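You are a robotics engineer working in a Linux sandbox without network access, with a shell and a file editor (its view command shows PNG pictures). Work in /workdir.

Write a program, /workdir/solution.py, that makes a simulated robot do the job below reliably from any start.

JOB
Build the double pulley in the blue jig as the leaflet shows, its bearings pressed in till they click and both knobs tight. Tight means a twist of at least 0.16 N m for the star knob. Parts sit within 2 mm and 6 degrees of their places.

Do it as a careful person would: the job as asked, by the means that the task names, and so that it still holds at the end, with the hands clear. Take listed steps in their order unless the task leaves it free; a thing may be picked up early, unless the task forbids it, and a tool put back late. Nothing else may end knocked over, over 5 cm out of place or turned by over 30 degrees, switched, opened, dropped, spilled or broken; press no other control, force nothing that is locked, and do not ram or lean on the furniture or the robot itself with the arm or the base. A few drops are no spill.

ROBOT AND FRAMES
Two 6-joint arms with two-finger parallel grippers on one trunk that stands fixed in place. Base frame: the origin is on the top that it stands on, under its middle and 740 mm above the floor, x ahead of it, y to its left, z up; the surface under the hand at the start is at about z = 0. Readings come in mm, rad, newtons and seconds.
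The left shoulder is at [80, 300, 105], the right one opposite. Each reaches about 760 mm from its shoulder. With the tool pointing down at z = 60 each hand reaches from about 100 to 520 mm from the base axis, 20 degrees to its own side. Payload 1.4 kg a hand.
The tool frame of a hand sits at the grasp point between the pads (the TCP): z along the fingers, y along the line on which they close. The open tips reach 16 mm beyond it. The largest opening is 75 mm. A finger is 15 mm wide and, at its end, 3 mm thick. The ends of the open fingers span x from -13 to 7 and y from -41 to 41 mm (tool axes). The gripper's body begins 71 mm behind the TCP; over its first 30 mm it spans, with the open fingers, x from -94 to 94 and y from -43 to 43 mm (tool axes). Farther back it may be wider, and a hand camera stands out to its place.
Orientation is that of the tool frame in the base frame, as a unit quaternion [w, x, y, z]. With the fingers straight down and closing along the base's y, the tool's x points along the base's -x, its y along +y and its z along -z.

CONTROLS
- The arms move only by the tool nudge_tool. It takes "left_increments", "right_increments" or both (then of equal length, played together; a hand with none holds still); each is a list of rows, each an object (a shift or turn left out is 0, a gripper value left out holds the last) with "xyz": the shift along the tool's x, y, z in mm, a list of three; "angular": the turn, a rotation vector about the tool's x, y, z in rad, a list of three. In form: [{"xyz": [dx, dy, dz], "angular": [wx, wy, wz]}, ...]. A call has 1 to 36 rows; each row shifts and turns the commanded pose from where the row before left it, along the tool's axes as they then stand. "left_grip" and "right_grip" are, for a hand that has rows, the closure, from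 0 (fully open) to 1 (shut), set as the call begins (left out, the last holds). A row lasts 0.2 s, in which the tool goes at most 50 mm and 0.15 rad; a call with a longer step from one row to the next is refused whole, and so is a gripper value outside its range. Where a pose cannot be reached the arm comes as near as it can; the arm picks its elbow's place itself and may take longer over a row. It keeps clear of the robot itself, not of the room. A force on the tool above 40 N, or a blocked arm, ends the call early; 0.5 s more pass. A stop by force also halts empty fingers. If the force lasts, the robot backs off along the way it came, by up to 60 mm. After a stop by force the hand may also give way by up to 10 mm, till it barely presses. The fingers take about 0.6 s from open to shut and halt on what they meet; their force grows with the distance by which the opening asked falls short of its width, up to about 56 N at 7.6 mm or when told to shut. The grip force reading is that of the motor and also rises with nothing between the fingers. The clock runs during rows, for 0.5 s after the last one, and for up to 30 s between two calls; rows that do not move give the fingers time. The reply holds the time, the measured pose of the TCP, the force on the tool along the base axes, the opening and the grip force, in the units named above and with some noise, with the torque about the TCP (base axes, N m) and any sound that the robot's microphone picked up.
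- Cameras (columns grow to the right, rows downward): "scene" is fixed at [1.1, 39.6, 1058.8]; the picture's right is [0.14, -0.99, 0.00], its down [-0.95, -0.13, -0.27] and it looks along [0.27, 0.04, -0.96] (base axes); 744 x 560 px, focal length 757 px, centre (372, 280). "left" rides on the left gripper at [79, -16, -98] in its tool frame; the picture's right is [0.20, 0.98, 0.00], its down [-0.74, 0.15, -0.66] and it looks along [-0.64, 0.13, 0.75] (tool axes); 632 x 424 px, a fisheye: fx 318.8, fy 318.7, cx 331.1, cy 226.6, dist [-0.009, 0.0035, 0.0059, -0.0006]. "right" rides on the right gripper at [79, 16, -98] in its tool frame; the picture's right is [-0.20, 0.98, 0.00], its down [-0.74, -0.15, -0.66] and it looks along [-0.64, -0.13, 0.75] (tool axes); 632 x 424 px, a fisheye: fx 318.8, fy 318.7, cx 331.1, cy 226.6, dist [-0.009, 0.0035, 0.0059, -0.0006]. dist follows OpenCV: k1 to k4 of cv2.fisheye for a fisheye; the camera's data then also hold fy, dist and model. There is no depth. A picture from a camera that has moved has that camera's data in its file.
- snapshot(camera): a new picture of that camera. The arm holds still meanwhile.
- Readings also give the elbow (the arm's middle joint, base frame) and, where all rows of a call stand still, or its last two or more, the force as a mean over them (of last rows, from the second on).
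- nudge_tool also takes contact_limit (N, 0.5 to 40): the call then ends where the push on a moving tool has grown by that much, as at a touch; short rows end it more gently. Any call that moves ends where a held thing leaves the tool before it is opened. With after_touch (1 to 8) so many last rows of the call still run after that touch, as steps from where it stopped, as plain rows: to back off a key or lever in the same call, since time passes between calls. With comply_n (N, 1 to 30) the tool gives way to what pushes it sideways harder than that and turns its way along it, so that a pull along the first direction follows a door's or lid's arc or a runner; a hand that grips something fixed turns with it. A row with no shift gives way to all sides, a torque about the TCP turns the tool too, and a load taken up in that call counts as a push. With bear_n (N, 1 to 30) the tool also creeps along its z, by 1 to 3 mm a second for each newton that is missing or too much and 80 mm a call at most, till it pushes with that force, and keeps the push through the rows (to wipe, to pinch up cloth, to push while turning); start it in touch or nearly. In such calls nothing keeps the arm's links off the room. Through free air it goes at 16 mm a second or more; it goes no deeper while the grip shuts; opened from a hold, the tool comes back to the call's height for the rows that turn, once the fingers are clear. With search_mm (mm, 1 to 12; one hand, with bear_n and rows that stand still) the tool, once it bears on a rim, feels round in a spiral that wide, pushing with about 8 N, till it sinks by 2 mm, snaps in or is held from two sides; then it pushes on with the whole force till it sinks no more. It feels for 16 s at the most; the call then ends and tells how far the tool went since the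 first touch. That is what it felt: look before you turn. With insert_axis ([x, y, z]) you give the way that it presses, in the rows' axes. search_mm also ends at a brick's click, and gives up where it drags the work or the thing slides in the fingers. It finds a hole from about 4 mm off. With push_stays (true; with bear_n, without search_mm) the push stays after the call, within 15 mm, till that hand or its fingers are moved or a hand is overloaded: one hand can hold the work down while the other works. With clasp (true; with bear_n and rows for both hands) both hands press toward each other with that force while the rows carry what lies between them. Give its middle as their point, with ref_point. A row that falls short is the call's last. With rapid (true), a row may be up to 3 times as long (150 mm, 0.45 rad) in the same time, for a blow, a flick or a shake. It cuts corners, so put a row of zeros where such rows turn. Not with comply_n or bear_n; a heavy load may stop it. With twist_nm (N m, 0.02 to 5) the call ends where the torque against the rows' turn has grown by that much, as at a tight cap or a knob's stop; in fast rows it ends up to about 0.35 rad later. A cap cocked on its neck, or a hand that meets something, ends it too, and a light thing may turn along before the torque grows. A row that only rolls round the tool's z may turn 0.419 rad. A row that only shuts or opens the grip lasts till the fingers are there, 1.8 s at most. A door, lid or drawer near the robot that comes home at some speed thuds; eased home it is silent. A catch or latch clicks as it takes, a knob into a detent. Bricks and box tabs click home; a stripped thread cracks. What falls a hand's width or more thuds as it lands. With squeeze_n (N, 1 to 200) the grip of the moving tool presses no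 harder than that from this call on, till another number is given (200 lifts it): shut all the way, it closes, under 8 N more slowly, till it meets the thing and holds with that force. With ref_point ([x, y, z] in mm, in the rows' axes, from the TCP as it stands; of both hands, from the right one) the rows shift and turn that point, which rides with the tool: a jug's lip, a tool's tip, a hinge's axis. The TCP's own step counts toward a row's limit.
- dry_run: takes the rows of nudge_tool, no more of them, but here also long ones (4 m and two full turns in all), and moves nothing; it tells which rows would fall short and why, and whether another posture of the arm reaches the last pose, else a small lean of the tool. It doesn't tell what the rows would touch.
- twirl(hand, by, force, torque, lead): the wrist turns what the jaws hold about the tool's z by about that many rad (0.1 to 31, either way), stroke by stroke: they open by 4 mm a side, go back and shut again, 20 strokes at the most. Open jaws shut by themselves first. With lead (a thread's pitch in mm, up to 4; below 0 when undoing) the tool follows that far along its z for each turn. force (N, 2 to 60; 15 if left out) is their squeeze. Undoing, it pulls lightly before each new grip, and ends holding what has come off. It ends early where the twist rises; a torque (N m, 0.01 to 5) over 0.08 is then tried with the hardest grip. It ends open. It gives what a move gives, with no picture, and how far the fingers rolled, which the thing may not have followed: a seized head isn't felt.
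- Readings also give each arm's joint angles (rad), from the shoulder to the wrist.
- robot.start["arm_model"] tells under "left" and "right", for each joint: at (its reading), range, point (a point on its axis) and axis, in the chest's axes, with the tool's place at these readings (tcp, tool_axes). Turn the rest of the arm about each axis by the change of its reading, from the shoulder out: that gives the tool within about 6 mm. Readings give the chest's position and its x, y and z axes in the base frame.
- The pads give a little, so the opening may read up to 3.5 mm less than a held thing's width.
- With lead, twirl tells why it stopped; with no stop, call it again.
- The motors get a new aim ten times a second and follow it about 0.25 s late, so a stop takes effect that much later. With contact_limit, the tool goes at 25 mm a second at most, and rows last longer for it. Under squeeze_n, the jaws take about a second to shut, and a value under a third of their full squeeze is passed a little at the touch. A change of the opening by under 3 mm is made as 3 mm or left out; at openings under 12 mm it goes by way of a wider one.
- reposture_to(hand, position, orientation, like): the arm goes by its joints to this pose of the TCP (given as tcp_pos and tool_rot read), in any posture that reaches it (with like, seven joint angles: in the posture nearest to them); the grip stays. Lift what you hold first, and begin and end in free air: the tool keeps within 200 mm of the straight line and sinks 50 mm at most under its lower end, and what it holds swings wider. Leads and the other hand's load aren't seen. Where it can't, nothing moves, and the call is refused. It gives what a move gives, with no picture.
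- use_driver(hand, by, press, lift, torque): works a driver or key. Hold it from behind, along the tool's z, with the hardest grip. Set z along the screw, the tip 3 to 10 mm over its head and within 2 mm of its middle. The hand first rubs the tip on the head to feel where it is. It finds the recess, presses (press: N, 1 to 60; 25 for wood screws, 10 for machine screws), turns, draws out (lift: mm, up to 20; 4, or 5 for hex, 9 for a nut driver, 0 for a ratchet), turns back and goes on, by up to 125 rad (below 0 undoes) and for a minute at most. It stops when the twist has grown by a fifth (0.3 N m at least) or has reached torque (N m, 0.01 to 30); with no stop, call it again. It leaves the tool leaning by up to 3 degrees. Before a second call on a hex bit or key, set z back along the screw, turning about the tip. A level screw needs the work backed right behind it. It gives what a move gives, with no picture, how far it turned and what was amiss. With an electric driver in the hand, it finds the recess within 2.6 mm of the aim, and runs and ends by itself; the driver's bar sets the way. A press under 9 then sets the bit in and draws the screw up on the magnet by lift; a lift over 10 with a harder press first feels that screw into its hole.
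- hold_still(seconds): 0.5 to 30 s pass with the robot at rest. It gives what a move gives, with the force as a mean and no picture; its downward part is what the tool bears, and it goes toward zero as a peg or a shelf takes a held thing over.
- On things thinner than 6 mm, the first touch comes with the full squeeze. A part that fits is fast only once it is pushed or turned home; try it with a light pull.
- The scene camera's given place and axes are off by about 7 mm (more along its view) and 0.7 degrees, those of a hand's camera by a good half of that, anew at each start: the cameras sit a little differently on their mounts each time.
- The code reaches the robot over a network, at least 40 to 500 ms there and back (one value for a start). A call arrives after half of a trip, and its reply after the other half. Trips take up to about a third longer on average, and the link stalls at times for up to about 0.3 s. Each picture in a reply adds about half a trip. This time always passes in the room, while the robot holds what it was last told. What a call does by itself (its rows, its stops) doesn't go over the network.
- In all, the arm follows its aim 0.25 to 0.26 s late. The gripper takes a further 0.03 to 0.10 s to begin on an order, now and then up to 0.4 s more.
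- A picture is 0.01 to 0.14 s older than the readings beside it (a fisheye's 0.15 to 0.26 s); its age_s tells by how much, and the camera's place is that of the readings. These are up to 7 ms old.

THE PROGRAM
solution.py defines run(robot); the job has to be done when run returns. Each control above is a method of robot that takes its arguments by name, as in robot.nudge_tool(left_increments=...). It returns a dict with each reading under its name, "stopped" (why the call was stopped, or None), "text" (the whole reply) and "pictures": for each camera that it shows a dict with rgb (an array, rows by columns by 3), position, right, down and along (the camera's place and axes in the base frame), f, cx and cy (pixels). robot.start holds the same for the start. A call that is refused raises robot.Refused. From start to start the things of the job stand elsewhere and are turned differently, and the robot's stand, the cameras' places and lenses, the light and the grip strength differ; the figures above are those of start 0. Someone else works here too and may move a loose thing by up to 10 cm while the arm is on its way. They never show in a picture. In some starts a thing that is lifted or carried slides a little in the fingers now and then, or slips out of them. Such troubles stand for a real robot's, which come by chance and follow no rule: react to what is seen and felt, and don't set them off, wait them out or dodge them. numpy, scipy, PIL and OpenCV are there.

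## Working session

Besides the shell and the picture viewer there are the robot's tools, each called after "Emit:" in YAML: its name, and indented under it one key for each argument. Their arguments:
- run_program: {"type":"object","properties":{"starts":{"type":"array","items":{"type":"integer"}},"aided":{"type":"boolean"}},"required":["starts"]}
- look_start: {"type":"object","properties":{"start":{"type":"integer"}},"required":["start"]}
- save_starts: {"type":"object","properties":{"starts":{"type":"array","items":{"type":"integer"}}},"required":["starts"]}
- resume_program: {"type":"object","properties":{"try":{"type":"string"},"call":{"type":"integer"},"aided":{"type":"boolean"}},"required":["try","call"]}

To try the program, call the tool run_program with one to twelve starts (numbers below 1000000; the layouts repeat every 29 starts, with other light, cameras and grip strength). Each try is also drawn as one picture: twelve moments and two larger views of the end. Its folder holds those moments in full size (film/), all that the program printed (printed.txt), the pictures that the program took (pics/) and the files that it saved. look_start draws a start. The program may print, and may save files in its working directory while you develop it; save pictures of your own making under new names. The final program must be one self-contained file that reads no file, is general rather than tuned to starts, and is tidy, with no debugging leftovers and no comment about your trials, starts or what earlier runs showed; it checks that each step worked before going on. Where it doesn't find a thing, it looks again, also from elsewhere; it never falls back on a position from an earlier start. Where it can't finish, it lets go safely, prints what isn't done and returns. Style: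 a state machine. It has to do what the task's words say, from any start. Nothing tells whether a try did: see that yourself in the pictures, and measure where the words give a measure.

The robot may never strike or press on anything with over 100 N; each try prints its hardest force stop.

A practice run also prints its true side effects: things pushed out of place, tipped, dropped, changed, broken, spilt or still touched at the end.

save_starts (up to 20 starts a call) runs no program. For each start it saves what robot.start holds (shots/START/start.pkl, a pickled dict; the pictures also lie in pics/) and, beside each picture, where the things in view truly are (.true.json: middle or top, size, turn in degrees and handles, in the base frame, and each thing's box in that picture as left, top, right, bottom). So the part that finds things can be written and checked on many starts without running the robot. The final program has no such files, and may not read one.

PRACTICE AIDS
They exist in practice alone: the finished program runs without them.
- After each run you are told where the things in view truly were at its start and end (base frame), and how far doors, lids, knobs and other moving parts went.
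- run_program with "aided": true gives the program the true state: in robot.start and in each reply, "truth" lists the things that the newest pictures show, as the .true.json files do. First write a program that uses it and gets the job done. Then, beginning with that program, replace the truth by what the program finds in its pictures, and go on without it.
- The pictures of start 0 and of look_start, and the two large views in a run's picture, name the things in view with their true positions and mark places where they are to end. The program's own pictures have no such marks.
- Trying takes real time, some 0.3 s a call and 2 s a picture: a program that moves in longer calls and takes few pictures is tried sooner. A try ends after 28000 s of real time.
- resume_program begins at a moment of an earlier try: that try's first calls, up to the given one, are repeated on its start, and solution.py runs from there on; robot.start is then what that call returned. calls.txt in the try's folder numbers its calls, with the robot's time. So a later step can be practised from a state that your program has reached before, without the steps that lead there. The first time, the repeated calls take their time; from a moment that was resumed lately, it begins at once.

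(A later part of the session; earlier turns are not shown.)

```bash
cd /workdir && cat src/75_hands.py src/77_knob.py
```

```text
# ----------------------------------------------------------------------------
# Taking parts up, putting them on, and pressing.
# ----------------------------------------------------------------------------

class Hands(Planner):
    def come_down(self, arm, target):
        """From above to a pose a little over the work."""
        lifts = np.linspace(max(arm.hand[2, 3] - target[2, 3], 0), 0, 5)[1:]
        arm.glide(arm.model.joints(arm.within_reach(shifted(target, lifts[:, None] * UP))))

    def look_at(self, picture, thing, reaches, level_spread):
        """Sets a loose part's pose by a picture; False if it isn't there."""
        fit = settle(picture, thing.kind, thing.pose, reaches, level_spread)
        tag(fit=fit.local, kind=thing.kind.name, cam=picture.pose)
        note('look_at', thing.kind.name, fit.share, fit.pose[:3, 3] - thing.pose[:3, 3])
        if fit.share >= thing.kind.least_share:
            thing.pose = fit.pose
        return fit.share >= thing.kind.least_share

    def look_in_hand(self, arm, picture, spread):
        """Sets the held part's pose by a picture. It is expected within spread, but may have slid along the pads."""
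        kind, hand = arm.load.kind, arm.hand
        part = hand @ arm.load.pose
        axes = np.stack([np.cross(hand[:3, 1], part[:3, 2]), hand[:3, 1], part[:3, 2]], 1)
        pivot = pose(apply(part, kind.touch_level * UP), Rotation.from_matrix(axes).as_matrix())
        fit = kind.fit(picture, part, spread, (10, 5, 2, 2), pivot)
        slid = kind.fit(picture, part, np.maximum(spread, (5, 0, 5, 0, 0.25, 0.15)), (14, 8, 4, 2, 2), pivot)
        note('in hand', fit.share, fit.merit, fit.x[:3], np.degrees(fit.x[3:]), '|', slid.merit, slid.x[:3], np.degrees(slid.x[3:]), arm.opening, truths(kind.name, near=apply(hand, TIP_POINT)))
        if slid.merit > max(1.25 * fit.merit + 0.08, 0.45):
            note('SLID')
            fit = slid
        tag(fit=fit.local, kind=kind.name, hand=hand, cam=picture.pose, opening=arm.opening)
        if fit.share > 0.3:
            arm.load.pose = inverse(hand) @ fit.pose

    def see_jig(self, picture):
        """The jig's pose as a picture from close by has it; once on, the upper plate counts as a part of it."""
        jig, cover = self.room.jig, Outline()
        for plate in [thing.pose for thing in self.room.built if thing.kind is PLATE][1:]:
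            cover.include(PLATE.outline(apply(inverse(plate), picture.pose[:3, 3])), inverse(jig) @ plate)
        fit = fit_jig(picture, jig, 2.0, 0.006, (8, 4), False, cover)
        tag(jig=fit.local)
        note('jig', fit.sides, fit.good.sum(), fit.x[:3], np.degrees(fit.x[3:]))
        return fit.pose

    def take(self, arm, thing, grip):
        """Grips a part that the open hand hovers over and has just looked at."""
        kind, target = thing.kind, thing.pose @ grip
        arm.move(shifted(target, 16 * UP), 1.5)
        if arm.sink(target, 5.5) and arm.miss(target)[2] > 4:
            raise Setback('the fingers met something over the ' + kind.name)
        arm.move(target, 1.6, 1.0, tries=2)
        note('grasp off', arm.miss(target), truths(kind.name, near=thing.pose[:3, 3]))
        arm.set_jaws(0)
        note('gripped', arm.opening)
        if not -3.5 < arm.opening - kind.width < 2.0:
            trouble = 'the grip on the %s is %.0f mm wide' % (kind.name, arm.opening)
            arm.set_jaws(kind.gape)
            raise Setback(trouble)
        self.room.things.remove(thing)
        thing.pose = inverse(arm.hand) @ thing.pose
        thing.pose[1, 3] = 0
        arm.load = thing
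        self.look_in_hand(arm, arm.look(), (2.5, 0.5, 1.0, 0.01, 0.01, 0.1))

    def let_go(self, arm):
        """Opens the fingers a little and draws the hand back up."""
        arm.load = None
        arm.ease()
        arm.set_jaws(min(arm.opening + 12, FULL_OPENING))
        self.rise(arm)

    def bring_over(self, arm, seat, turn):
        """Carries the held part to just over its seat and looks; returns the jig's pose as seen from there."""
        over = self.room.jig @ seat.pose(seat.catches[0] + 8) @ turned(turn) @ inverse(arm.load.pose)
        self.go_over(arm, self.above(arm, shifted(over, 5 * UP), max(seat.kind.tip_level, 0)))
        self.come_down(arm, over)
        picture = arm.look()
        self.look_in_hand(arm, picture, (0.5, 0.3, 1.5, 0.005, 0.02, 0.02))
        return self.see_jig(picture)

    def set_down(self, arm, spot):
        """Lays the held part on the table."""
        thing, hand = arm.load, spot @ inverse(arm.load.pose)
        self.go_over(arm, self.above(arm, hand, max(thing.kind.tip_level, 0)))
        self.come_down(arm, shifted(hand, 12 * UP))
        arm.sink(shifted(hand, -8 * UP))
        thing.pose, thing.quality, thing.belief, thing.relays = spot, 0.3, 3.0, thing.relays + 1
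        self.room.things.append(thing)
        self.let_go(arm)

    def see_on_axle(self, arm, seat):
        """The part's pose from its seat, if the hand's camera shows it on its axle; else None."""
        picture, kind = arm.look(), seat.kind
        part = self.see_jig(picture) @ seat.pose(seat.level)
        turns = np.arange(3) * kind.period / 3 if kind is KNOB else [0.0]
        fit = max((kind.fit(picture, shifted(part, lift * UP) @ turned(turn), (0.6, 0.6, 5, 0, 0, 0.5 if kind is KNOB else 0.05), (6, 3, 2))
                   for turn in turns for lift in (0, 7)), key=lambda fit: fit.merit)
        tag(fit=fit.local, kind=kind.name, cam=picture.pose)
        note('SEATED?', seat.name, fit.share, fit.pose[:3, 3] - part[:3, 3], truths(kind.name, near=part[:3, 3]))
        return inverse(part) @ fit.pose if fit.share > 0.3 else None

    def face_seat(self, seat, opening, avoid):
        """Brings a hand over a seat, upright; its turn is unlike those to avoid, and is added to them.

        Returns the arm, and the hand's pose in the jig's frame with the fingertips on the seated part."""
        hands = self.room.jig @ seat.pose(seat.level + seat.kind.press_level + TIP) @ pose(rot=tool_rot(YAWS))
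        heights = self.room.heights(open_axles=seat.axles)
        costs = np.array([self.strain(arm, hands, 35, heights, hand_points(opening)) + 0.05 * turn_between(hands, arm.hand)
                          + 0.3 * (arm.side in self.parked) + norm(hands[0, :2, 3] - shoulder(arm.side)[:2]) / 200
                          for arm in self.arms]) + sum(np.cos(YAWS - yaw) ** 2 for yaw in avoid)
        index, choice = np.unravel_index(costs.argmin(), costs.shape)
        avoid.append(YAWS[choice])
        self.go_over(self.arms[index], self.above(self.arms[index], hands[choice]), opening)
        return self.arms[index], inverse(self.room.jig) @ hands[choice]

    def press(self, seat, force, avoid):
        """Presses a part down with the fingertips at both sides of its bolt, up to a force or a click.

        Returns the arm that did it, and how far above its seat the part was felt."""
        arm, local = self.face_seat(seat, seat.kind.press_opening, avoid)
        clear = (BOLT_TOP + 5 - seat.level - seat.kind.press_level) * UP
        self.come_down(arm, shifted(self.room.jig @ local, clear + 2 * UP))
        hand = self.see_jig(arm.look()) @ local
        arm.move(shifted(hand, clear), 1.0)
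        if not arm.sink(shifted(hand, 9 * UP), 6.0):
            arm.move(shifted(hand, 8 * UP), 0.9, tries=3)
        unloaded, clicks = arm.force[2], arm.clicks
        for _ in range(18):
            arm.push(shifted(hand, (arm.aimed[2, 3] - hand[2, 3] - 3.5) * UP))
            note('press', arm.miss(hand), arm.lag(), arm.force - [0, 0, unloaded])
            if arm.stopped or arm.clicks > clicks or (arm.force[2] - unloaded > force and arm.lag() > 2.4):
                break
        felt = arm.miss(hand)[2] + 0.1 * arm.lag()
        arm.ease(3.0)
        self.rise(arm)
        return arm, felt


class Fitter:
    """A hand that slides the part it holds down into its seat."""

    TRIALS = ((0, 0), (1.7, 0), (-1.7, 0), (0, 1.7), (0, -1.7), (2, 2), (-2, -2), (2, -2), (-2, 2), (3.4, 0), (-3.4, 0),
              (0, 3.4), (0, -3.4))

    def __init__(self, hands, arm, seat):
        """Brings the part over its seat, with the turn that suits the hand best."""
        self.hands, self.arm, self.seat = hands, arm, seat
        grips = turned(seat.turns) @ inverse(arm.load.pose)
        costs = hands.seat_strain(arm, seat, grips) + 0.05 * turn_between(hands.room.jig @ seat.pose(0) @ grips, arm.hand)
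        if not np.isfinite(costs.min()):
            raise Setback('the %s hand does not reach the seat in this grip' % arm.side)
        turn = seat.turns[costs.argmin()]
        self.axle = hands.bring_over(arm, seat, turn) @ seat.pose(0) @ turned(turn)
        self.offset = np.zeros(3)

    def hand_at(self, level):
        return shifted(self.axle @ pose(level * UP) @ inverse(self.arm.load.pose), self.offset)

    def level(self):
        return self.arm.miss(self.hand_at(0))[2]

    def get_past(self, catch):
        """Lowers the part past a level at which it can catch, trying round about; False if it won't go."""
        arm, middle = self.arm, self.offset
        if self.level() > catch + 12 and arm.sink(self.hand_at(catch + 5), 6.0):
            return False
        for trial in self.TRIALS:
            self.offset = middle + arm.hand[:3, :2] @ trial * [1, 1, 0]
            arm.push(self.hand_at(catch + 3.5))
            arm.move(self.hand_at(catch + 3.5), 0.8, 1.5, tries=5)
            aligned = arm.miss(self.hand_at(catch + 3.5))
            align_note(arm, self.seat, self.axle @ inverse(self.seat.pose(0)), catch + 3.5, aligned + self.offset)
            arm.sink(self.hand_at(catch - 8.5))
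            note('peck', trial, aligned, self.level() - catch, arm.lag(), truths(self.seat.kind.name, near=apply(arm.hand, TIP_POINT)))
            if self.level() < catch - 4.2:
                return True
            arm.push(self.hand_at(catch + 4.5))
            self.hands.look_in_hand(arm, arm.look(), (0.5, 0.3, 1.0, 0.005, 0.05, 0.02))
        self.offset = middle
        return False

    def lower(self):
        """Lowers the part along its bolt as far as it will go."""
        seat = self.seat
        if all(self.get_past(catch) for catch in seat.catches[1:]):
            stop = WHEEL_TOP - BEARING.tip_level if seat.kind is BEARING else seat.level
            if self.level() < stop + 8 or not self.arm.sink(self.hand_at(stop + 4), 6.0):
                self.arm.sink(self.hand_at(stop - 1))
            note('down', self.level() - stop, self.arm.lag(), self.arm.force)


# ----------------------------------------------------------------------------
# Screwing a knob on.
# ----------------------------------------------------------------------------

class Winder:
    """A hand that turns a knob on its bolt. Turns count clockwise from where the wrist's roll ends."""

    THREAD_PITCH = 1.5
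    TIGHT_TWIST = 0.4
    REGRIP_OPENING = 52.0

    def __init__(self, hands, arm, seat):
        """Brings the held knob over its bolt."""
        self.hands, self.arm, self.seat = hands, arm, seat
        joints = arm.model.joints(hands.room.jig @ seat.pose(BOLT_TOP) @ turned(YAWS) @ inverse(arm.load.pose))
        self.first = YAWS[np.where(joint_room(joints) > 0.06, joints[:, 5], -np.inf).argmax()]
        self.axle = hands.bring_over(arm, seat, self.first) @ seat.pose(0) @ turned(self.first)
        self.grip = inverse(arm.load.pose)
        turns = np.arange(0, STROKE + 0.01, YAWS[1])
        able = np.cumprod(arm.room(self.hand_at(BOLT_TOP + 0 * turns, turns)) > 0.03).sum()
        self.stroke = np.floor((able - 0.5) * YAWS[1] / KNOB.period) * KNOB.period
        if self.stroke <= 0:
            raise Setback('the wrist cannot turn the ' + seat.name)
        self.level, self.turn, self.drag = BOLT_TOP, 0.0, []
        self.to_go = self.last_seen = BOLT_TOP - seat.level

    def hand_at(self, level, turn):
        return self.axle @ pose(np.asarray(level)[..., None] * UP, spin(2, -turn)) @ self.grip

    def swing(self, end, step, opening=None, **options):
        """Turns the hand about the axle; forward, it follows the thread."""
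        arm, start = self.arm, self.turn
        turns = np.linspace(start, end, max(int(np.ceil(abs(end - start) / step)), 1) + 1)[1:]
        lead = self.THREAD_PITCH / (2 * np.pi) * (end > start)
        path = arm.model.joints(self.hand_at(self.level - lead * (turns - start), turns), (0, np.sign(start - end)))
        arm.send(path, opening, True, 0 if opening is None else 3, rapid=step > 0.12, **options)
        if arm.stopped:
            end = wrap(-yaw_of(inverse(self.axle) @ arm.hand @ inverse(self.grip)) - self.stroke / 2) + self.stroke / 2
        self.turn, self.level, self.to_go = end, self.level - lead * (end - start), self.to_go - lead * (end - start)

    def set_on(self):
        """Sets the knob on the bolt's end."""
        arm = self.arm
        arm.move(self.hand_at(BOLT_TOP + 3.5, 0), 0.7, 1.5, tries=6)
        align_note(arm, self.seat, self.axle @ inverse(self.seat.pose(0)), BOLT_TOP + 3.5, arm.miss(self.hand_at(BOLT_TOP + 3.5, 0)))
        arm.sink(self.hand_at(BOLT_TOP - 9, 0))
        note('knob down', arm.miss(self.hand_at(BOLT_TOP, 0)), arm.force, arm.lag())
        self.level = BOLT_TOP + arm.miss(self.hand_at(BOLT_TOP, 0))[2]

    def catch_thread(self):
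        """Turns the knob by a stroke under a light push."""
        arm = self.arm
        self.level -= 4
        self.swing(self.stroke, 0.16, twist_nm=0.3)
        self.level += arm.lag()
        arm.push(self.hand_at(self.level, self.turn))
        arm.load = None
        note('knob started', np.degrees([self.stroke, self.turn]), self.level, arm.force, truths(KNOB.name, near=apply(arm.hand, TIP_POINT)))

    def take_hold(self, seen):
        """Comes back to the knob, which has been seen at this pose from its seat, and grips it."""
        arm, hands = self.arm, self.hands
        self.to_go = self.last_seen = np.clip(seen[2, 3], 0, BOLT_TOP - self.seat.level)
        self.level, self.turn = self.seat.level + self.to_go, (self.first - yaw_of(seen)) % KNOB.period
        hands.go_over(arm, hands.above(arm, self.hand_at(self.level + 20, self.turn), 10), self.REGRIP_OPENING)
        hands.come_down(arm, self.hand_at(self.level + 20, self.turn))
        self.axle = hands.see_jig(arm.look()) @ self.seat.pose(0) @ turned(self.first)
        arm.move(self.hand_at(self.level, self.turn), 1.0, 1.5)
        arm.set_jaws(0)

    def go_back(self):
        """Lets the knob go and turns back by whole lobes."""
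        self.swing(self.turn - np.floor(self.turn / KNOB.period + 0.03) * KNOB.period, 0.38, self.REGRIP_OPENING)

    def check_progress(self):
        """Now and then, looks whether the knob has gone down by as much as it has been turned."""
        if self.to_go < -3:
            raise Setback('the %s does not get tight' % self.seat.name)
        if self.last_seen - self.to_go > 4:
            seen, self.last_seen = self.hands.see_on_axle(self.arm, self.seat), self.to_go
            if seen is not None and seen[2, 3] > self.to_go + 3:
                raise Setback('the %s does not go down its thread' % self.seat.name)

    def wind(self):
        """Turns the knob by a stroke, slowly when near its seat; True if the twist rose."""
        arm, near = self.arm, self.to_go < 2.2
        self.swing(self.stroke, 0.11 if near else 0.24, 0.0, twist_nm=0.15 if near else 0.25)
        note('stroke', np.degrees(self.turn), self.to_go, arm.miss(self.hand_at(self.level, self.turn)), arm.torque, arm.force, arm.opening, bool(arm.stopped))
        if abs(arm.opening - KNOB.width) > 4:
            raise Setback('the %s is not between the fingers' % self.seat.name)
        if not arm.stopped and not near:
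            self.drag.append(arm.torque[2])
        return bool(arm.stopped) or self.twist() > 0.15

    def twist(self):
        """The twist on the knob, beyond the drag of the joints."""
        return self.arm.torque[2] - np.median(self.drag or [0.1])

    def tighten(self):
        """Turns on in small steps; True once the knob is tight."""
        if self.turn > self.stroke - 0.4:
            self.arm.push(self.arm.hand)
            self.swing(self.turn - KNOB.period, 0.38, self.REGRIP_OPENING)
            self.arm.set_jaws(0)
        for step in range(16):
            self.swing(self.turn + 0.045, 0.11)
            note('  more', np.degrees(self.turn), self.arm.torque, self.twist())
            if self.twist() > self.TIGHT_TWIST:
                self.arm.push(self.arm.hand)
                return True
            if self.turn > self.stroke or (step >= 4 and self.twist() < 0.1):
                break
        return False
```

```bash
cd /workdir && cat src/80_job.py src/35_parts.py
```

```text
# ----------------------------------------------------------------------------
# The job, as a state machine: each state does its step and returns the next.
# ----------------------------------------------------------------------------

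class Job:
    MOST_SETBACKS = 25
    MOST_ATTEMPTS = 50
    MOST_PRESSES = 4
    MOST_STROKES = 70
    SEATED_WITHIN = 3.0

    def __init__(self, robot):
        self.robot, self.hands = robot, Hands(robot)
        self.room = self.hands.room
        self.steps = leaflet_steps()
        self.move = self.fitter = self.winder = self.seen = self.lost_at = None
        self.after_setback = self.survey
        self.on_axle = False
        self.presses = []
        self.setbacks = self.attempts = self.strokes = self.clicks_before = 0

    def run(self, state=None):
        state = state or self.survey
        while state is not None:
            try:
                note('>>', state.__name__)
                state = state()
            except (Setback, ValueError, self.robot.Refused) as trouble:
                print('Setback:', trouble)
                note('SETBACK', trouble, _tb.format_exc() if isinstance(trouble, ValueError) else '')
                self.setbacks += 1
                state = self.recover if self.setbacks <= self.MOST_SETBACKS else self.give_up

    def clicks(self):
        return sum(arm.clicks for arm in self.hands.arms)

    def survey(self):
        self.hands.survey()
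        self.after_setback = self.choose
        for _ in range(10):
            missing = [kind for kind in KINDS if len(self.room.loose(kind)) < 2]
            if missing:
                self.hands.search(missing)
        return self.choose

    def choose(self):
        """Settles on the next seat, and on the part, the hand and the grip for it."""
        self.steps = [seats for seats in self.steps if seats]
        self.after_setback, self.on_axle, self.presses = self.choose, False, []
        self.attempts += 1
        if not self.steps:
            return self.finish
        if self.attempts > self.MOST_ATTEMPTS:
            return self.give_up
        checkpoint(self, 'choose')
        self.move = move = self.hands.best_move(self.steps[0])
        if move is None:
            return self.search
        note('DO', move.seat.name, move.arm.side, move.cost, move.relay, move.thing.pose[:2, 3], 'pitch', np.arccos(-move.grip[2, 2]))
        return self.approach

    def search(self):
        self.hands.search([self.steps[0][0].kind], self.lost_at)
        return self.choose

    def lose(self, place):
        """A part isn't where it was: it has to be looked for round there."""
        self.lost_at = place
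        self.room.unsearch(place, 130)

    def approach(self):
        """Goes over the part and looks whether it and its neighbours are still there."""
        hands, arm, thing, grip = self.hands, self.move.arm, self.move.thing, self.move.grip
        planned = hands.pick_costs(arm, thing, grip)
        hands.failed_grips.append((arm.side, thing.pose @ grip))
        hands.go_over(arm, hands.above(arm, thing.pose @ grip), thing.kind.gape)
        picture = arm.look()
        if hands.look_at(picture, thing, (12, 6, 3, 2), 0.5):
            thing.quality = 1.0
            hands.failed_grips.pop()
        else:
            self.room.things.remove(thing)
            self.lose(thing.pose[:3, 3])
        self.room.drop_ghosts(picture)
        self.room.add_parts(picture, thing.pose[:3, 3], 140)
        if thing not in self.room.things or hands.pick_costs(arm, thing, grip) > planned + 1.2:
            return self.choose
        return self.grip

    def grip(self):
        hands, arm, thing, grip = self.hands, self.move.arm, self.move.thing, self.move.grip
        hands.failed_grips.append((arm.side, thing.pose @ grip))
        hands.come_down(arm, shifted(thing.pose @ grip, 20 * UP))
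        if not hands.look_at(arm.look(), thing, (6, 3, 2), 3.0):
            raise Setback('the %s does not show under the hand' % thing.kind.name)
        hands.take(arm, thing, grip)
        hands.failed_grips.pop()
        self.clicks_before = self.clicks()
        return self.relay if self.move.relay else self.start_thread if thing.kind is KNOB else self.put_on

    def relay(self):
        """Lays the held part where it can be taken in a better grip."""
        self.hands.set_down(self.move.arm, self.hands.free_spot(self.move.arm, self.move.seat))
        return self.choose

    def put_on(self):
        self.fitter = Fitter(self.hands, self.move.arm, self.move.seat)
        if not self.fitter.get_past(self.move.seat.catches[0]):
            raise Setback('the %s does not go on' % self.move.seat.name)
        self.on_axle, self.after_setback = True, self.check
        return self.lower

    def lower(self):
        self.fitter.lower()
        self.hands.let_go(self.move.arm)
        return self.check

    def check(self):
        """Looks whether the part lies in its seat; where that isn't plain, the fingertips feel for it."""
        seat = self.move.seat
        self.seen = self.hands.see_on_axle(self.move.arm, seat)
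        if self.seen is None:
            return self.press if self.on_axle and seat.kind.press_opening else self.look_again
        self.on_axle, self.after_setback = True, self.check
        if seat.kind is KNOB:
            return self.take_hold
        return self.seated if seat.kind is not BEARING and self.seen[2, 3] < self.SEATED_WITHIN else self.press

    def look_again(self):
        """Looks at the seat from another side; if it stays empty, the part is lost."""
        if len(self.presses) >= 2:
            return self.choose
        self.move.arm, _ = self.hands.face_seat(self.move.seat, FULL_OPENING, self.presses)
        return self.check

    def press(self):
        """Presses a bearing till it clicks, or nudges another part down."""
        seat = self.move.seat
        if len(self.presses) >= self.MOST_PRESSES:
            return self.give_up
        force = (30 if seat.kind is BEARING else 9) + 2 * len(self.presses)
        self.move.arm, felt = self.hands.press(seat, force, self.presses)
        note('felt', felt)
        if seat.kind is BEARING and self.clicks() == self.clicks_before:
            return self.press
        return self.seated if felt < self.SEATED_WITHIN else self.check

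    def start_thread(self):
        self.winder = Winder(self.hands, self.move.arm, self.move.seat)
        self.winder.set_on()
        self.on_axle, self.after_setback = True, self.check
        self.winder.catch_thread()
        return self.wind

    def take_hold(self):
        """Brings the hand back to a knob that is on its bolt but not yet tight."""
        self.presses = []
        self.winder.take_hold(self.seen)
        if self.winder.to_go > 6.5:
            self.winder.catch_thread()
        return self.wind

    def wind(self):
        self.strokes += 1
        if self.strokes > self.MOST_STROKES:
            return self.give_up
        self.winder.go_back()
        self.winder.check_progress()
        return self.tighten if self.winder.wind() else self.wind

    def tighten(self):
        if not self.winder.tighten():
            return self.wind
        self.hands.let_go(self.winder.arm)
        seen = self.hands.see_on_axle(self.winder.arm, self.move.seat)
        if seen is not None and seen[2, 3] > self.SEATED_WITHIN + 1:
            raise Setback('the %s is stiff before it is down' % self.move.seat.name)
        return self.seated

    def seated(self):
        seat = self.move.seat
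        self.room.built.append(Thing(seat.kind, self.room.jig @ seat.pose(seat.level)))
        self.steps[0].remove(seat)
        self.lost_at, self.attempts, self.strokes = None, 0, 0
        return self.choose

    def recover(self):
        """Gets the hands clear after a setback. A part on its axle is let go; any other is kept and laid down."""
        for arm in self.hands.arms:
            if arm.load is not None and not arm.holds():
                place = apply(arm.hand, TIP_POINT)
                note('DROP', arm.load.kind.name, place, truths(arm.load.kind.name))
                self.lose(place)
                if self.room.in_jig(place, 10) and arm.load.kind is not KNOB:
                    self.after_setback = self.check
            if arm.holds() and not self.on_axle:
                self.hands.rise(arm)
            elif arm.load is not None or arm.side not in self.hands.parked:
                self.hands.let_go(arm)
        return self.relay if any(arm.holds() for arm in self.hands.arms) else self.after_setback

    def give_up(self):
        """Lays down what the hands hold, draws them back, and tells what isn't done."""
        for arm in self.hands.arms:
            for step in (self.lay_down, self.hands.let_go, self.hands.park):
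                try:
                    step(arm)
                except (Setback, ValueError, self.robot.Refused) as trouble:
                    print('Setback:', trouble)
        print('Not done:', ', '.join(seat.name for seats in self.steps for seat in seats)[:70])

    def lay_down(self, arm):
        if arm.holds() and not self.on_axle:
            self.hands.set_down(arm, self.hands.free_spot(arm, self.move.seat))

    def finish(self):
        self.after_setback = self.finish
        for arm in self.hands.arms:
            self.hands.park(arm)
        print('Done.')
# ----------------------------------------------------------------------------
# The parts. A part's frame lies in the middle of its underside, z up.
# ----------------------------------------------------------------------------

class Kind:
    """A kind of part: its measures, how it shows on a map of the table, and its edges."""

    name = ''
    radius = height = 0.0
    rests_at = off_centre = 0.0
    period = None
    least_score = 0.25
    least_share = 0.55
    press_opening = press_level = 0.0

    def score(self, plan):
        """For each cell, how much the map looks like this part standing there."""
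        raise NotImplementedError

    def outline(self, eye):
        """The part's edges as seen from a point in its frame."""
        raise NotImplementedError

    def underside(self):
        return ring(self.radius, 0.0, 8)

    def guesses(self, plan, most=4):
        return [(score, flat_pose(*place, 0.0, self.rests_at))
                for score, place, _ in plan.peaks(self.score(plan), self.least_score, 1.5 * self.radius, most)]

    def fit(self, picture, part, spread, reaches, pivot=None):
        """The part in a picture, if it may be off its pose by spread: shifts and turns in the pivot's axes."""
        pivot, spread = part if pivot is None else pivot, np.array(spread, float)
        before, after = inverse(picture.pose) @ pivot, inverse(pivot) @ part
        free = np.eye(6)[(spread > 0) & ((np.arange(6) < 5) | (self.period is not None))]
        outline = self.outline(inverse(before @ after)[:3, 3])
        return Fit(picture, outline, lambda x: before @ small_pose(x @ free) @ after, free @ spread, reaches, 1.5)

    def grip(self, yaw, pitch):
        """The hand's poses in the part's frame when it grips the part."""
        rot, sine, cosine = tool_rot(yaw, pitch), np.sin(pitch), np.cos(pitch)
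        corner_level = self.tip_level + 2 * PAD_HALF * np.maximum(-sine, 0)
        rise = self.touch_level - corner_level
        inset = np.where(pitch > 0, np.clip(0.5 * rise / np.maximum(sine * cosine, 1e-3), 0, PAD_HALF), PAD_HALF)
        ahead = rise * sine / cosine - inset - self.off_centre
        corner = np.stack([ahead * np.cos(yaw), ahead * np.sin(yaw), corner_level], -1)
        return pose(corner - rot @ [PAD_HALF, 0, TIP], rot)


def facing(eye, least):
    """Chooses the outward directions that point toward an eye by more than least."""
    return lambda out: out[:, :2] @ eye[:2] > least * norm(eye[:2])


def averted(eye, least):
    return facing(-eye, least)


class Bolt(Kind):
    name, radius, height, period = 'axle bolt', 10.0, 51.0, np.pi / 3
    tip_level, touch_level, width, gape = 17.0, 24.0, 10.0, 30.0
    least_score, least_share = 0.25, 0.6

    def score(self, plan):
        head = ramp(plan.ring('steel', 6.4, 5, 8.5), 0.15, 0.7) * plan.ring('table', 3, 14, 19, 0.6)
        return head * plan.ring('grey black', 45, 0, 4) * (1 - 0.7 * plan.ring('grey black', 47, 10.5, 13.5))

    def outline(self, eye):
        outline = Outline()
        for outward in HEX_FLATS:
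            if outward @ eye > -0.85 * norm(eye[:2]) or norm(eye[:2]) < 0.05 * eye[2]:
                middle, along = 8.5 * outward + 6.2 * UP, 3.4 * np.cross(UP, outward)
                outline.line(middle - along, middle + along, outward, 'steel', 'other', 5)
        across = np.cross(UP, eye) / norm(eye[:2])
        for outward in (across, -across):
            outline.line(4.9 * outward + 38 * UP, 4.9 * outward + 49 * UP, outward, 'grey black', 'other', 6)
        return outline.circle(4.4, 50.8, 'grey black', 'other', keep=averted(eye, 0.4), count=20)


class Plate(Kind):
    name, radius, height, rests_at, period = 'side plate', 67.0, 3.0, 16.0, 2 * np.pi
    tip_level, touch_level, width, gape = -2.0, 1.5, 55.6, 72.0
    least_score, press_opening, press_level = 0.5, 6.0, 3.0
    holes = np.array([[40.0, 0, 0], [-40.0, 0, 0]])
    shape = np.array([27.8, 67.8, 67.8, 14.0, 5.4])

    def underside(self):
        return np.array([(x, y, 0.0) for x in (-66, -33, 0, 33, 66) for y in (-26, 26)])

    def guesses(self, plan, most=3):
        coarse = Plan(plan.picture, plan.cells[0, 0], plan.cells[-1, -1], 5.0)
        yaws = np.radians(np.arange(-180, 0, 7.5))
        scores = coarse.slabs('paint', 19, (64, 27), 12, yaws)
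        return [(score, flat_pose(*place, yaws[scores[(slice(None), *index)].argmax()] + turn, self.rests_at))
                for score, place, index in coarse.peaks(scores.max(0), self.least_score, 55, most) for turn in (0, np.pi)]

    def outline(self, eye):
        half, nose, tail, corner, hole = self.shape
        edge = Outline().circle(half, 3, 'paint', 'other', keep=lambda out: out[:, 0] > 0, count=32, centre=(nose - half, 0))
        edge.line((-tail, corner - half + 2, 3), (-tail, half - corner - 2, 3), (-1, 0, 0), 'paint', 'other', 5)
        for sign in (-1, 1):
            edge.line((corner - tail, sign * half, 3), (nose - half, sign * half, 3), (0, sign, 0), 'paint', 'other', 16)
            edge.circle(corner, 3, 'paint', 'other', keep=lambda out: (out[:, 0] < 0) & (sign * out[:, 1] > 0),
                        count=24, centre=(corner - tail, sign * (half - corner)))
        edge.points[((eye - edge.points) * edge.outward).sum(1) > 0, 2] = 0
        for centre in self.holes:
            edge.circle(hole, 3, 'paint', 'other', True, facing(eye - centre, 0.0), 16, centre[:2])
        return edge


class Bush(Kind):
    name, radius, height = 'flanged bush', 13.0, 9.0
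    tip_level, touch_level, width, gape = 4.8, 7.2, 15.0, 32.0
    press_opening, press_level = 19.0, 2.5

    def score(self, plan):
        flange = plan.ring('brass', 2, 8, 12) + 0.6 * plan.ring('glare', 2, 8, 12) * ramp(plan.ring('brass', 5, 0, 14), 0, 0.1)
        return flange * plan.ring('table', 0, 17, 22, 0.6)

    def outline(self, eye):
        if norm(eye) > 175:
            outline = Outline().circle(13, 0, 'brass glare', 'other', keep=facing(eye, 0))
            outline.circle(13, 2.5, 'brass glare', 'other', keep=lambda out: averted(eye, 0)(out) & ~averted(eye, 0.85)(out))
            return outline.circle(5.4, 8.5, 'brass glare', 'darker', True, count=16)
        sides, slant = ('brass glare black', 'table jig paint'), norm(eye[:2]) / eye[2]
        outline = Outline().circle(12.9, 0, 'brass glare', 'other', keep=facing(eye, 0.6))
        outline.circle(12.9, 1.3, *sides, keep=lambda out: facing(eye, -0.3)(out) & ~facing(eye, 0.6)(out))
        if slant > 0.9:
            outline.circle(12.9, 2.3, *sides, keep=lambda out: averted(eye, 0.3)(out) & ~averted(eye, 0.75)(out))
            return outline.circle(7.5, 8.5, *sides, keep=averted(eye, 0.6), count=40)
        outline.circle(12.9, 2.3, *sides, keep=averted(eye, 0.3))
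        sides = 'brass black', 'table jig paint white'
        return outline.circle(5.5, 8.3, *sides, True, facing(eye, 0.55), 24).circle(5.5, 0, *sides, True, averted(eye, 0.55), 24)


class Wheel(Kind):
    name, radius, height = 'pulley wheel', 29.0, 16.0
    tip_level, touch_level, width, gape = 1.2, 9.0, 58.0, 75.0
    least_score, press_opening, press_level = 0.45, 45.0, 16.0
    shape = np.array([29.1, 14.2, 28.9, 0.0])

    def score(self, plan):
        return plan.ring('black', 16, 17, 27) * plan.ring('table', 8, 37, 44, 0.6)

    def outline(self, eye):
        rim, top, lower_rim, bottom = self.shape
        outline = Outline().circle(rim, top, 'black', 'other', keep=averted(eye, 0.05), count=64)
        return outline.circle(lower_rim, bottom, 'black', 'other', keep=facing(eye, 0.15), count=64)


class Bearing(Kind):
    name, radius, height = 'ball bearing', 14.5, 10.0
    tip_level, touch_level, width, gape = 4.0, 7.5, 29.0, 45.0
    press_opening, press_level = 18.0, 10.0
    shape = np.array([12.27, 7.95])

    def score(self, plan):
        return (plan.ring('seal', 10, 8.5, 12) * (1 - plan.ring('seal', 10, 0, 6)) * (1 - plan.ring('seal wood', 10, 15, 19))
                * ramp(plan.ring('table', 5, 21, 26, 0.6), 0.1, 0.6))

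    def outline(self, eye):
        return Outline().circle(self.shape[0], 10, 'seal', 'other', count=40).circle(self.shape[1], 10, 'seal', 'other', True, count=28)


class Spacer(Kind):
    name, radius, height = 'spacer', 10.0, 8.0
    tip_level, touch_level, width, gape = 2.0, 5.5, 20.0, 36.0
    press_opening, press_level = 14.5, 8.0
    shape = np.array([10.0, 5.3])

    def score(self, plan):
        return plan.ring('white', 8, 6, 9.5) * (1 - 0.9 * plan.ring('white', 8, 0, 3.5)) * plan.ring('table', 4, 16, 21, 0.6)

    def outline(self, eye):
        if norm(eye) > 175:
            return Outline().circle(self.shape[0], 8, 'white', 'darker', count=36).circle(self.shape[1], 8, 'white', 'darker', True, count=24)
        outline = Outline().circle(self.shape[0], 8, 'grey', 'any', keep=averted(eye, 0.2), count=40)
        return outline.circle(self.shape[0], 0, 'grey', 'any', keep=facing(eye, 0.3), count=40).circle(self.shape[1], 8, 'grey', 'any', True, count=24)


class Washer(Kind):
    name, radius, height, rests_at = 'washer', 13.5, 2.5, 16.0
    tip_level, touch_level, width, gape = -2.3, 1.3, 27.0, 37.0
    press_opening, press_level = 18.0, 2.5
    shape = np.array([13.42, 5.5])

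    def score(self, plan):
        return (plan.ring('steel glare', 18.5, 7.5, 12.5) * plan.ring('wood table', 12, 18, 22, 0.6)
                * ramp(plan.ring('wood', 8, 16, 26), 0.05, 0.3))

    def outline(self, eye):
        steel = 'steel glare' if norm(eye) > 175 else 'grey glare'
        return Outline().circle(self.shape[0], 2.5, steel, 'other', count=40).circle(self.shape[1], 2.5, steel, 'other', True, count=20)


class Knob(Kind):
    name, radius, height, period = 'star knob', 19.0, 21.0, 2 * np.pi / 5
    tip_level, touch_level, width, gape = 5.0, 15.0, 35.0, 52.0
    off_centre = 2.5
    shape = np.array([8.8, 6.0, 20.5, 18.4, 20.0, 8.0, 3.8])

    def score(self, plan):
        return (ramp(plan.ring('brass glare', 21, 5.5, 8.5), 0.05, 0.5) * plan.ring('black', 17, 10.5, 14)
                * plan.ring('table', 10, 26, 32, 0.6))

    def outline(self, eye):
        insert, hole, top, lobe, high, low, tip = self.shape
        outline = Outline().circle(insert, top, 'brass glare', 'darker', count=28).circle(hole, top, 'brass glare', 'darker', True, count=16)
        for out in ring(1.0, 0.0, 5):
            for keep, level in ((averted(eye, 0.1), high), (facing(eye, 0.1), low)):
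                outline.circle(tip, level, 'black', 'other', keep=lambda normals: keep(normals) & (normals @ out > 0.4),
                               count=20, centre=(lobe - tip) * out[:2])
        return outline


BOLT, PLATE, BUSH, WHEEL, BEARING, SPACER, WASHER, KNOB = KINDS = (
    Bolt(), Plate(), Bush(), Wheel(), Bearing(), Spacer(), Washer(), Knob())


def settle(picture, kind, guess, reaches, level_spread=0.5):
    """The best fit of a part that stands about at a guessed pose, whichever way it is turned."""
    turns = np.arange(-1, 2) * kind.period / 3 if kind in (BOLT, KNOB) else [0.0]
    fits = [kind.fit(picture, guess @ flat_pose(0, 0, turn), (5, 5, level_spread, 0, 0, 0.5), reaches) for turn in turns]
    return max(fits, key=lambda fit: fit.merit)


def find_parts(picture, kinds, middle, reach):
    """The parts that a picture shows within reach of a point: their kinds, scores and fits."""
    plan, found = Plan(picture, middle[:2] - reach, middle[:2] + reach, 2.0), []
    for kind in kinds:
        fits = [(score, settle(picture, kind, guess, (12, 6, 3, 2) if kind is PLATE else (5, 2)))
                for score, guess in kind.guesses(plan)]
        for score, fit in sorted(fits, key=lambda pair: -pair[1].merit):
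            if all(other is not kind or norm(fit.pose[:2, 3] - known.pose[:2, 3]) > 20 for other, _, known in found):
                found.append((kind, score, fit))
    return found
```

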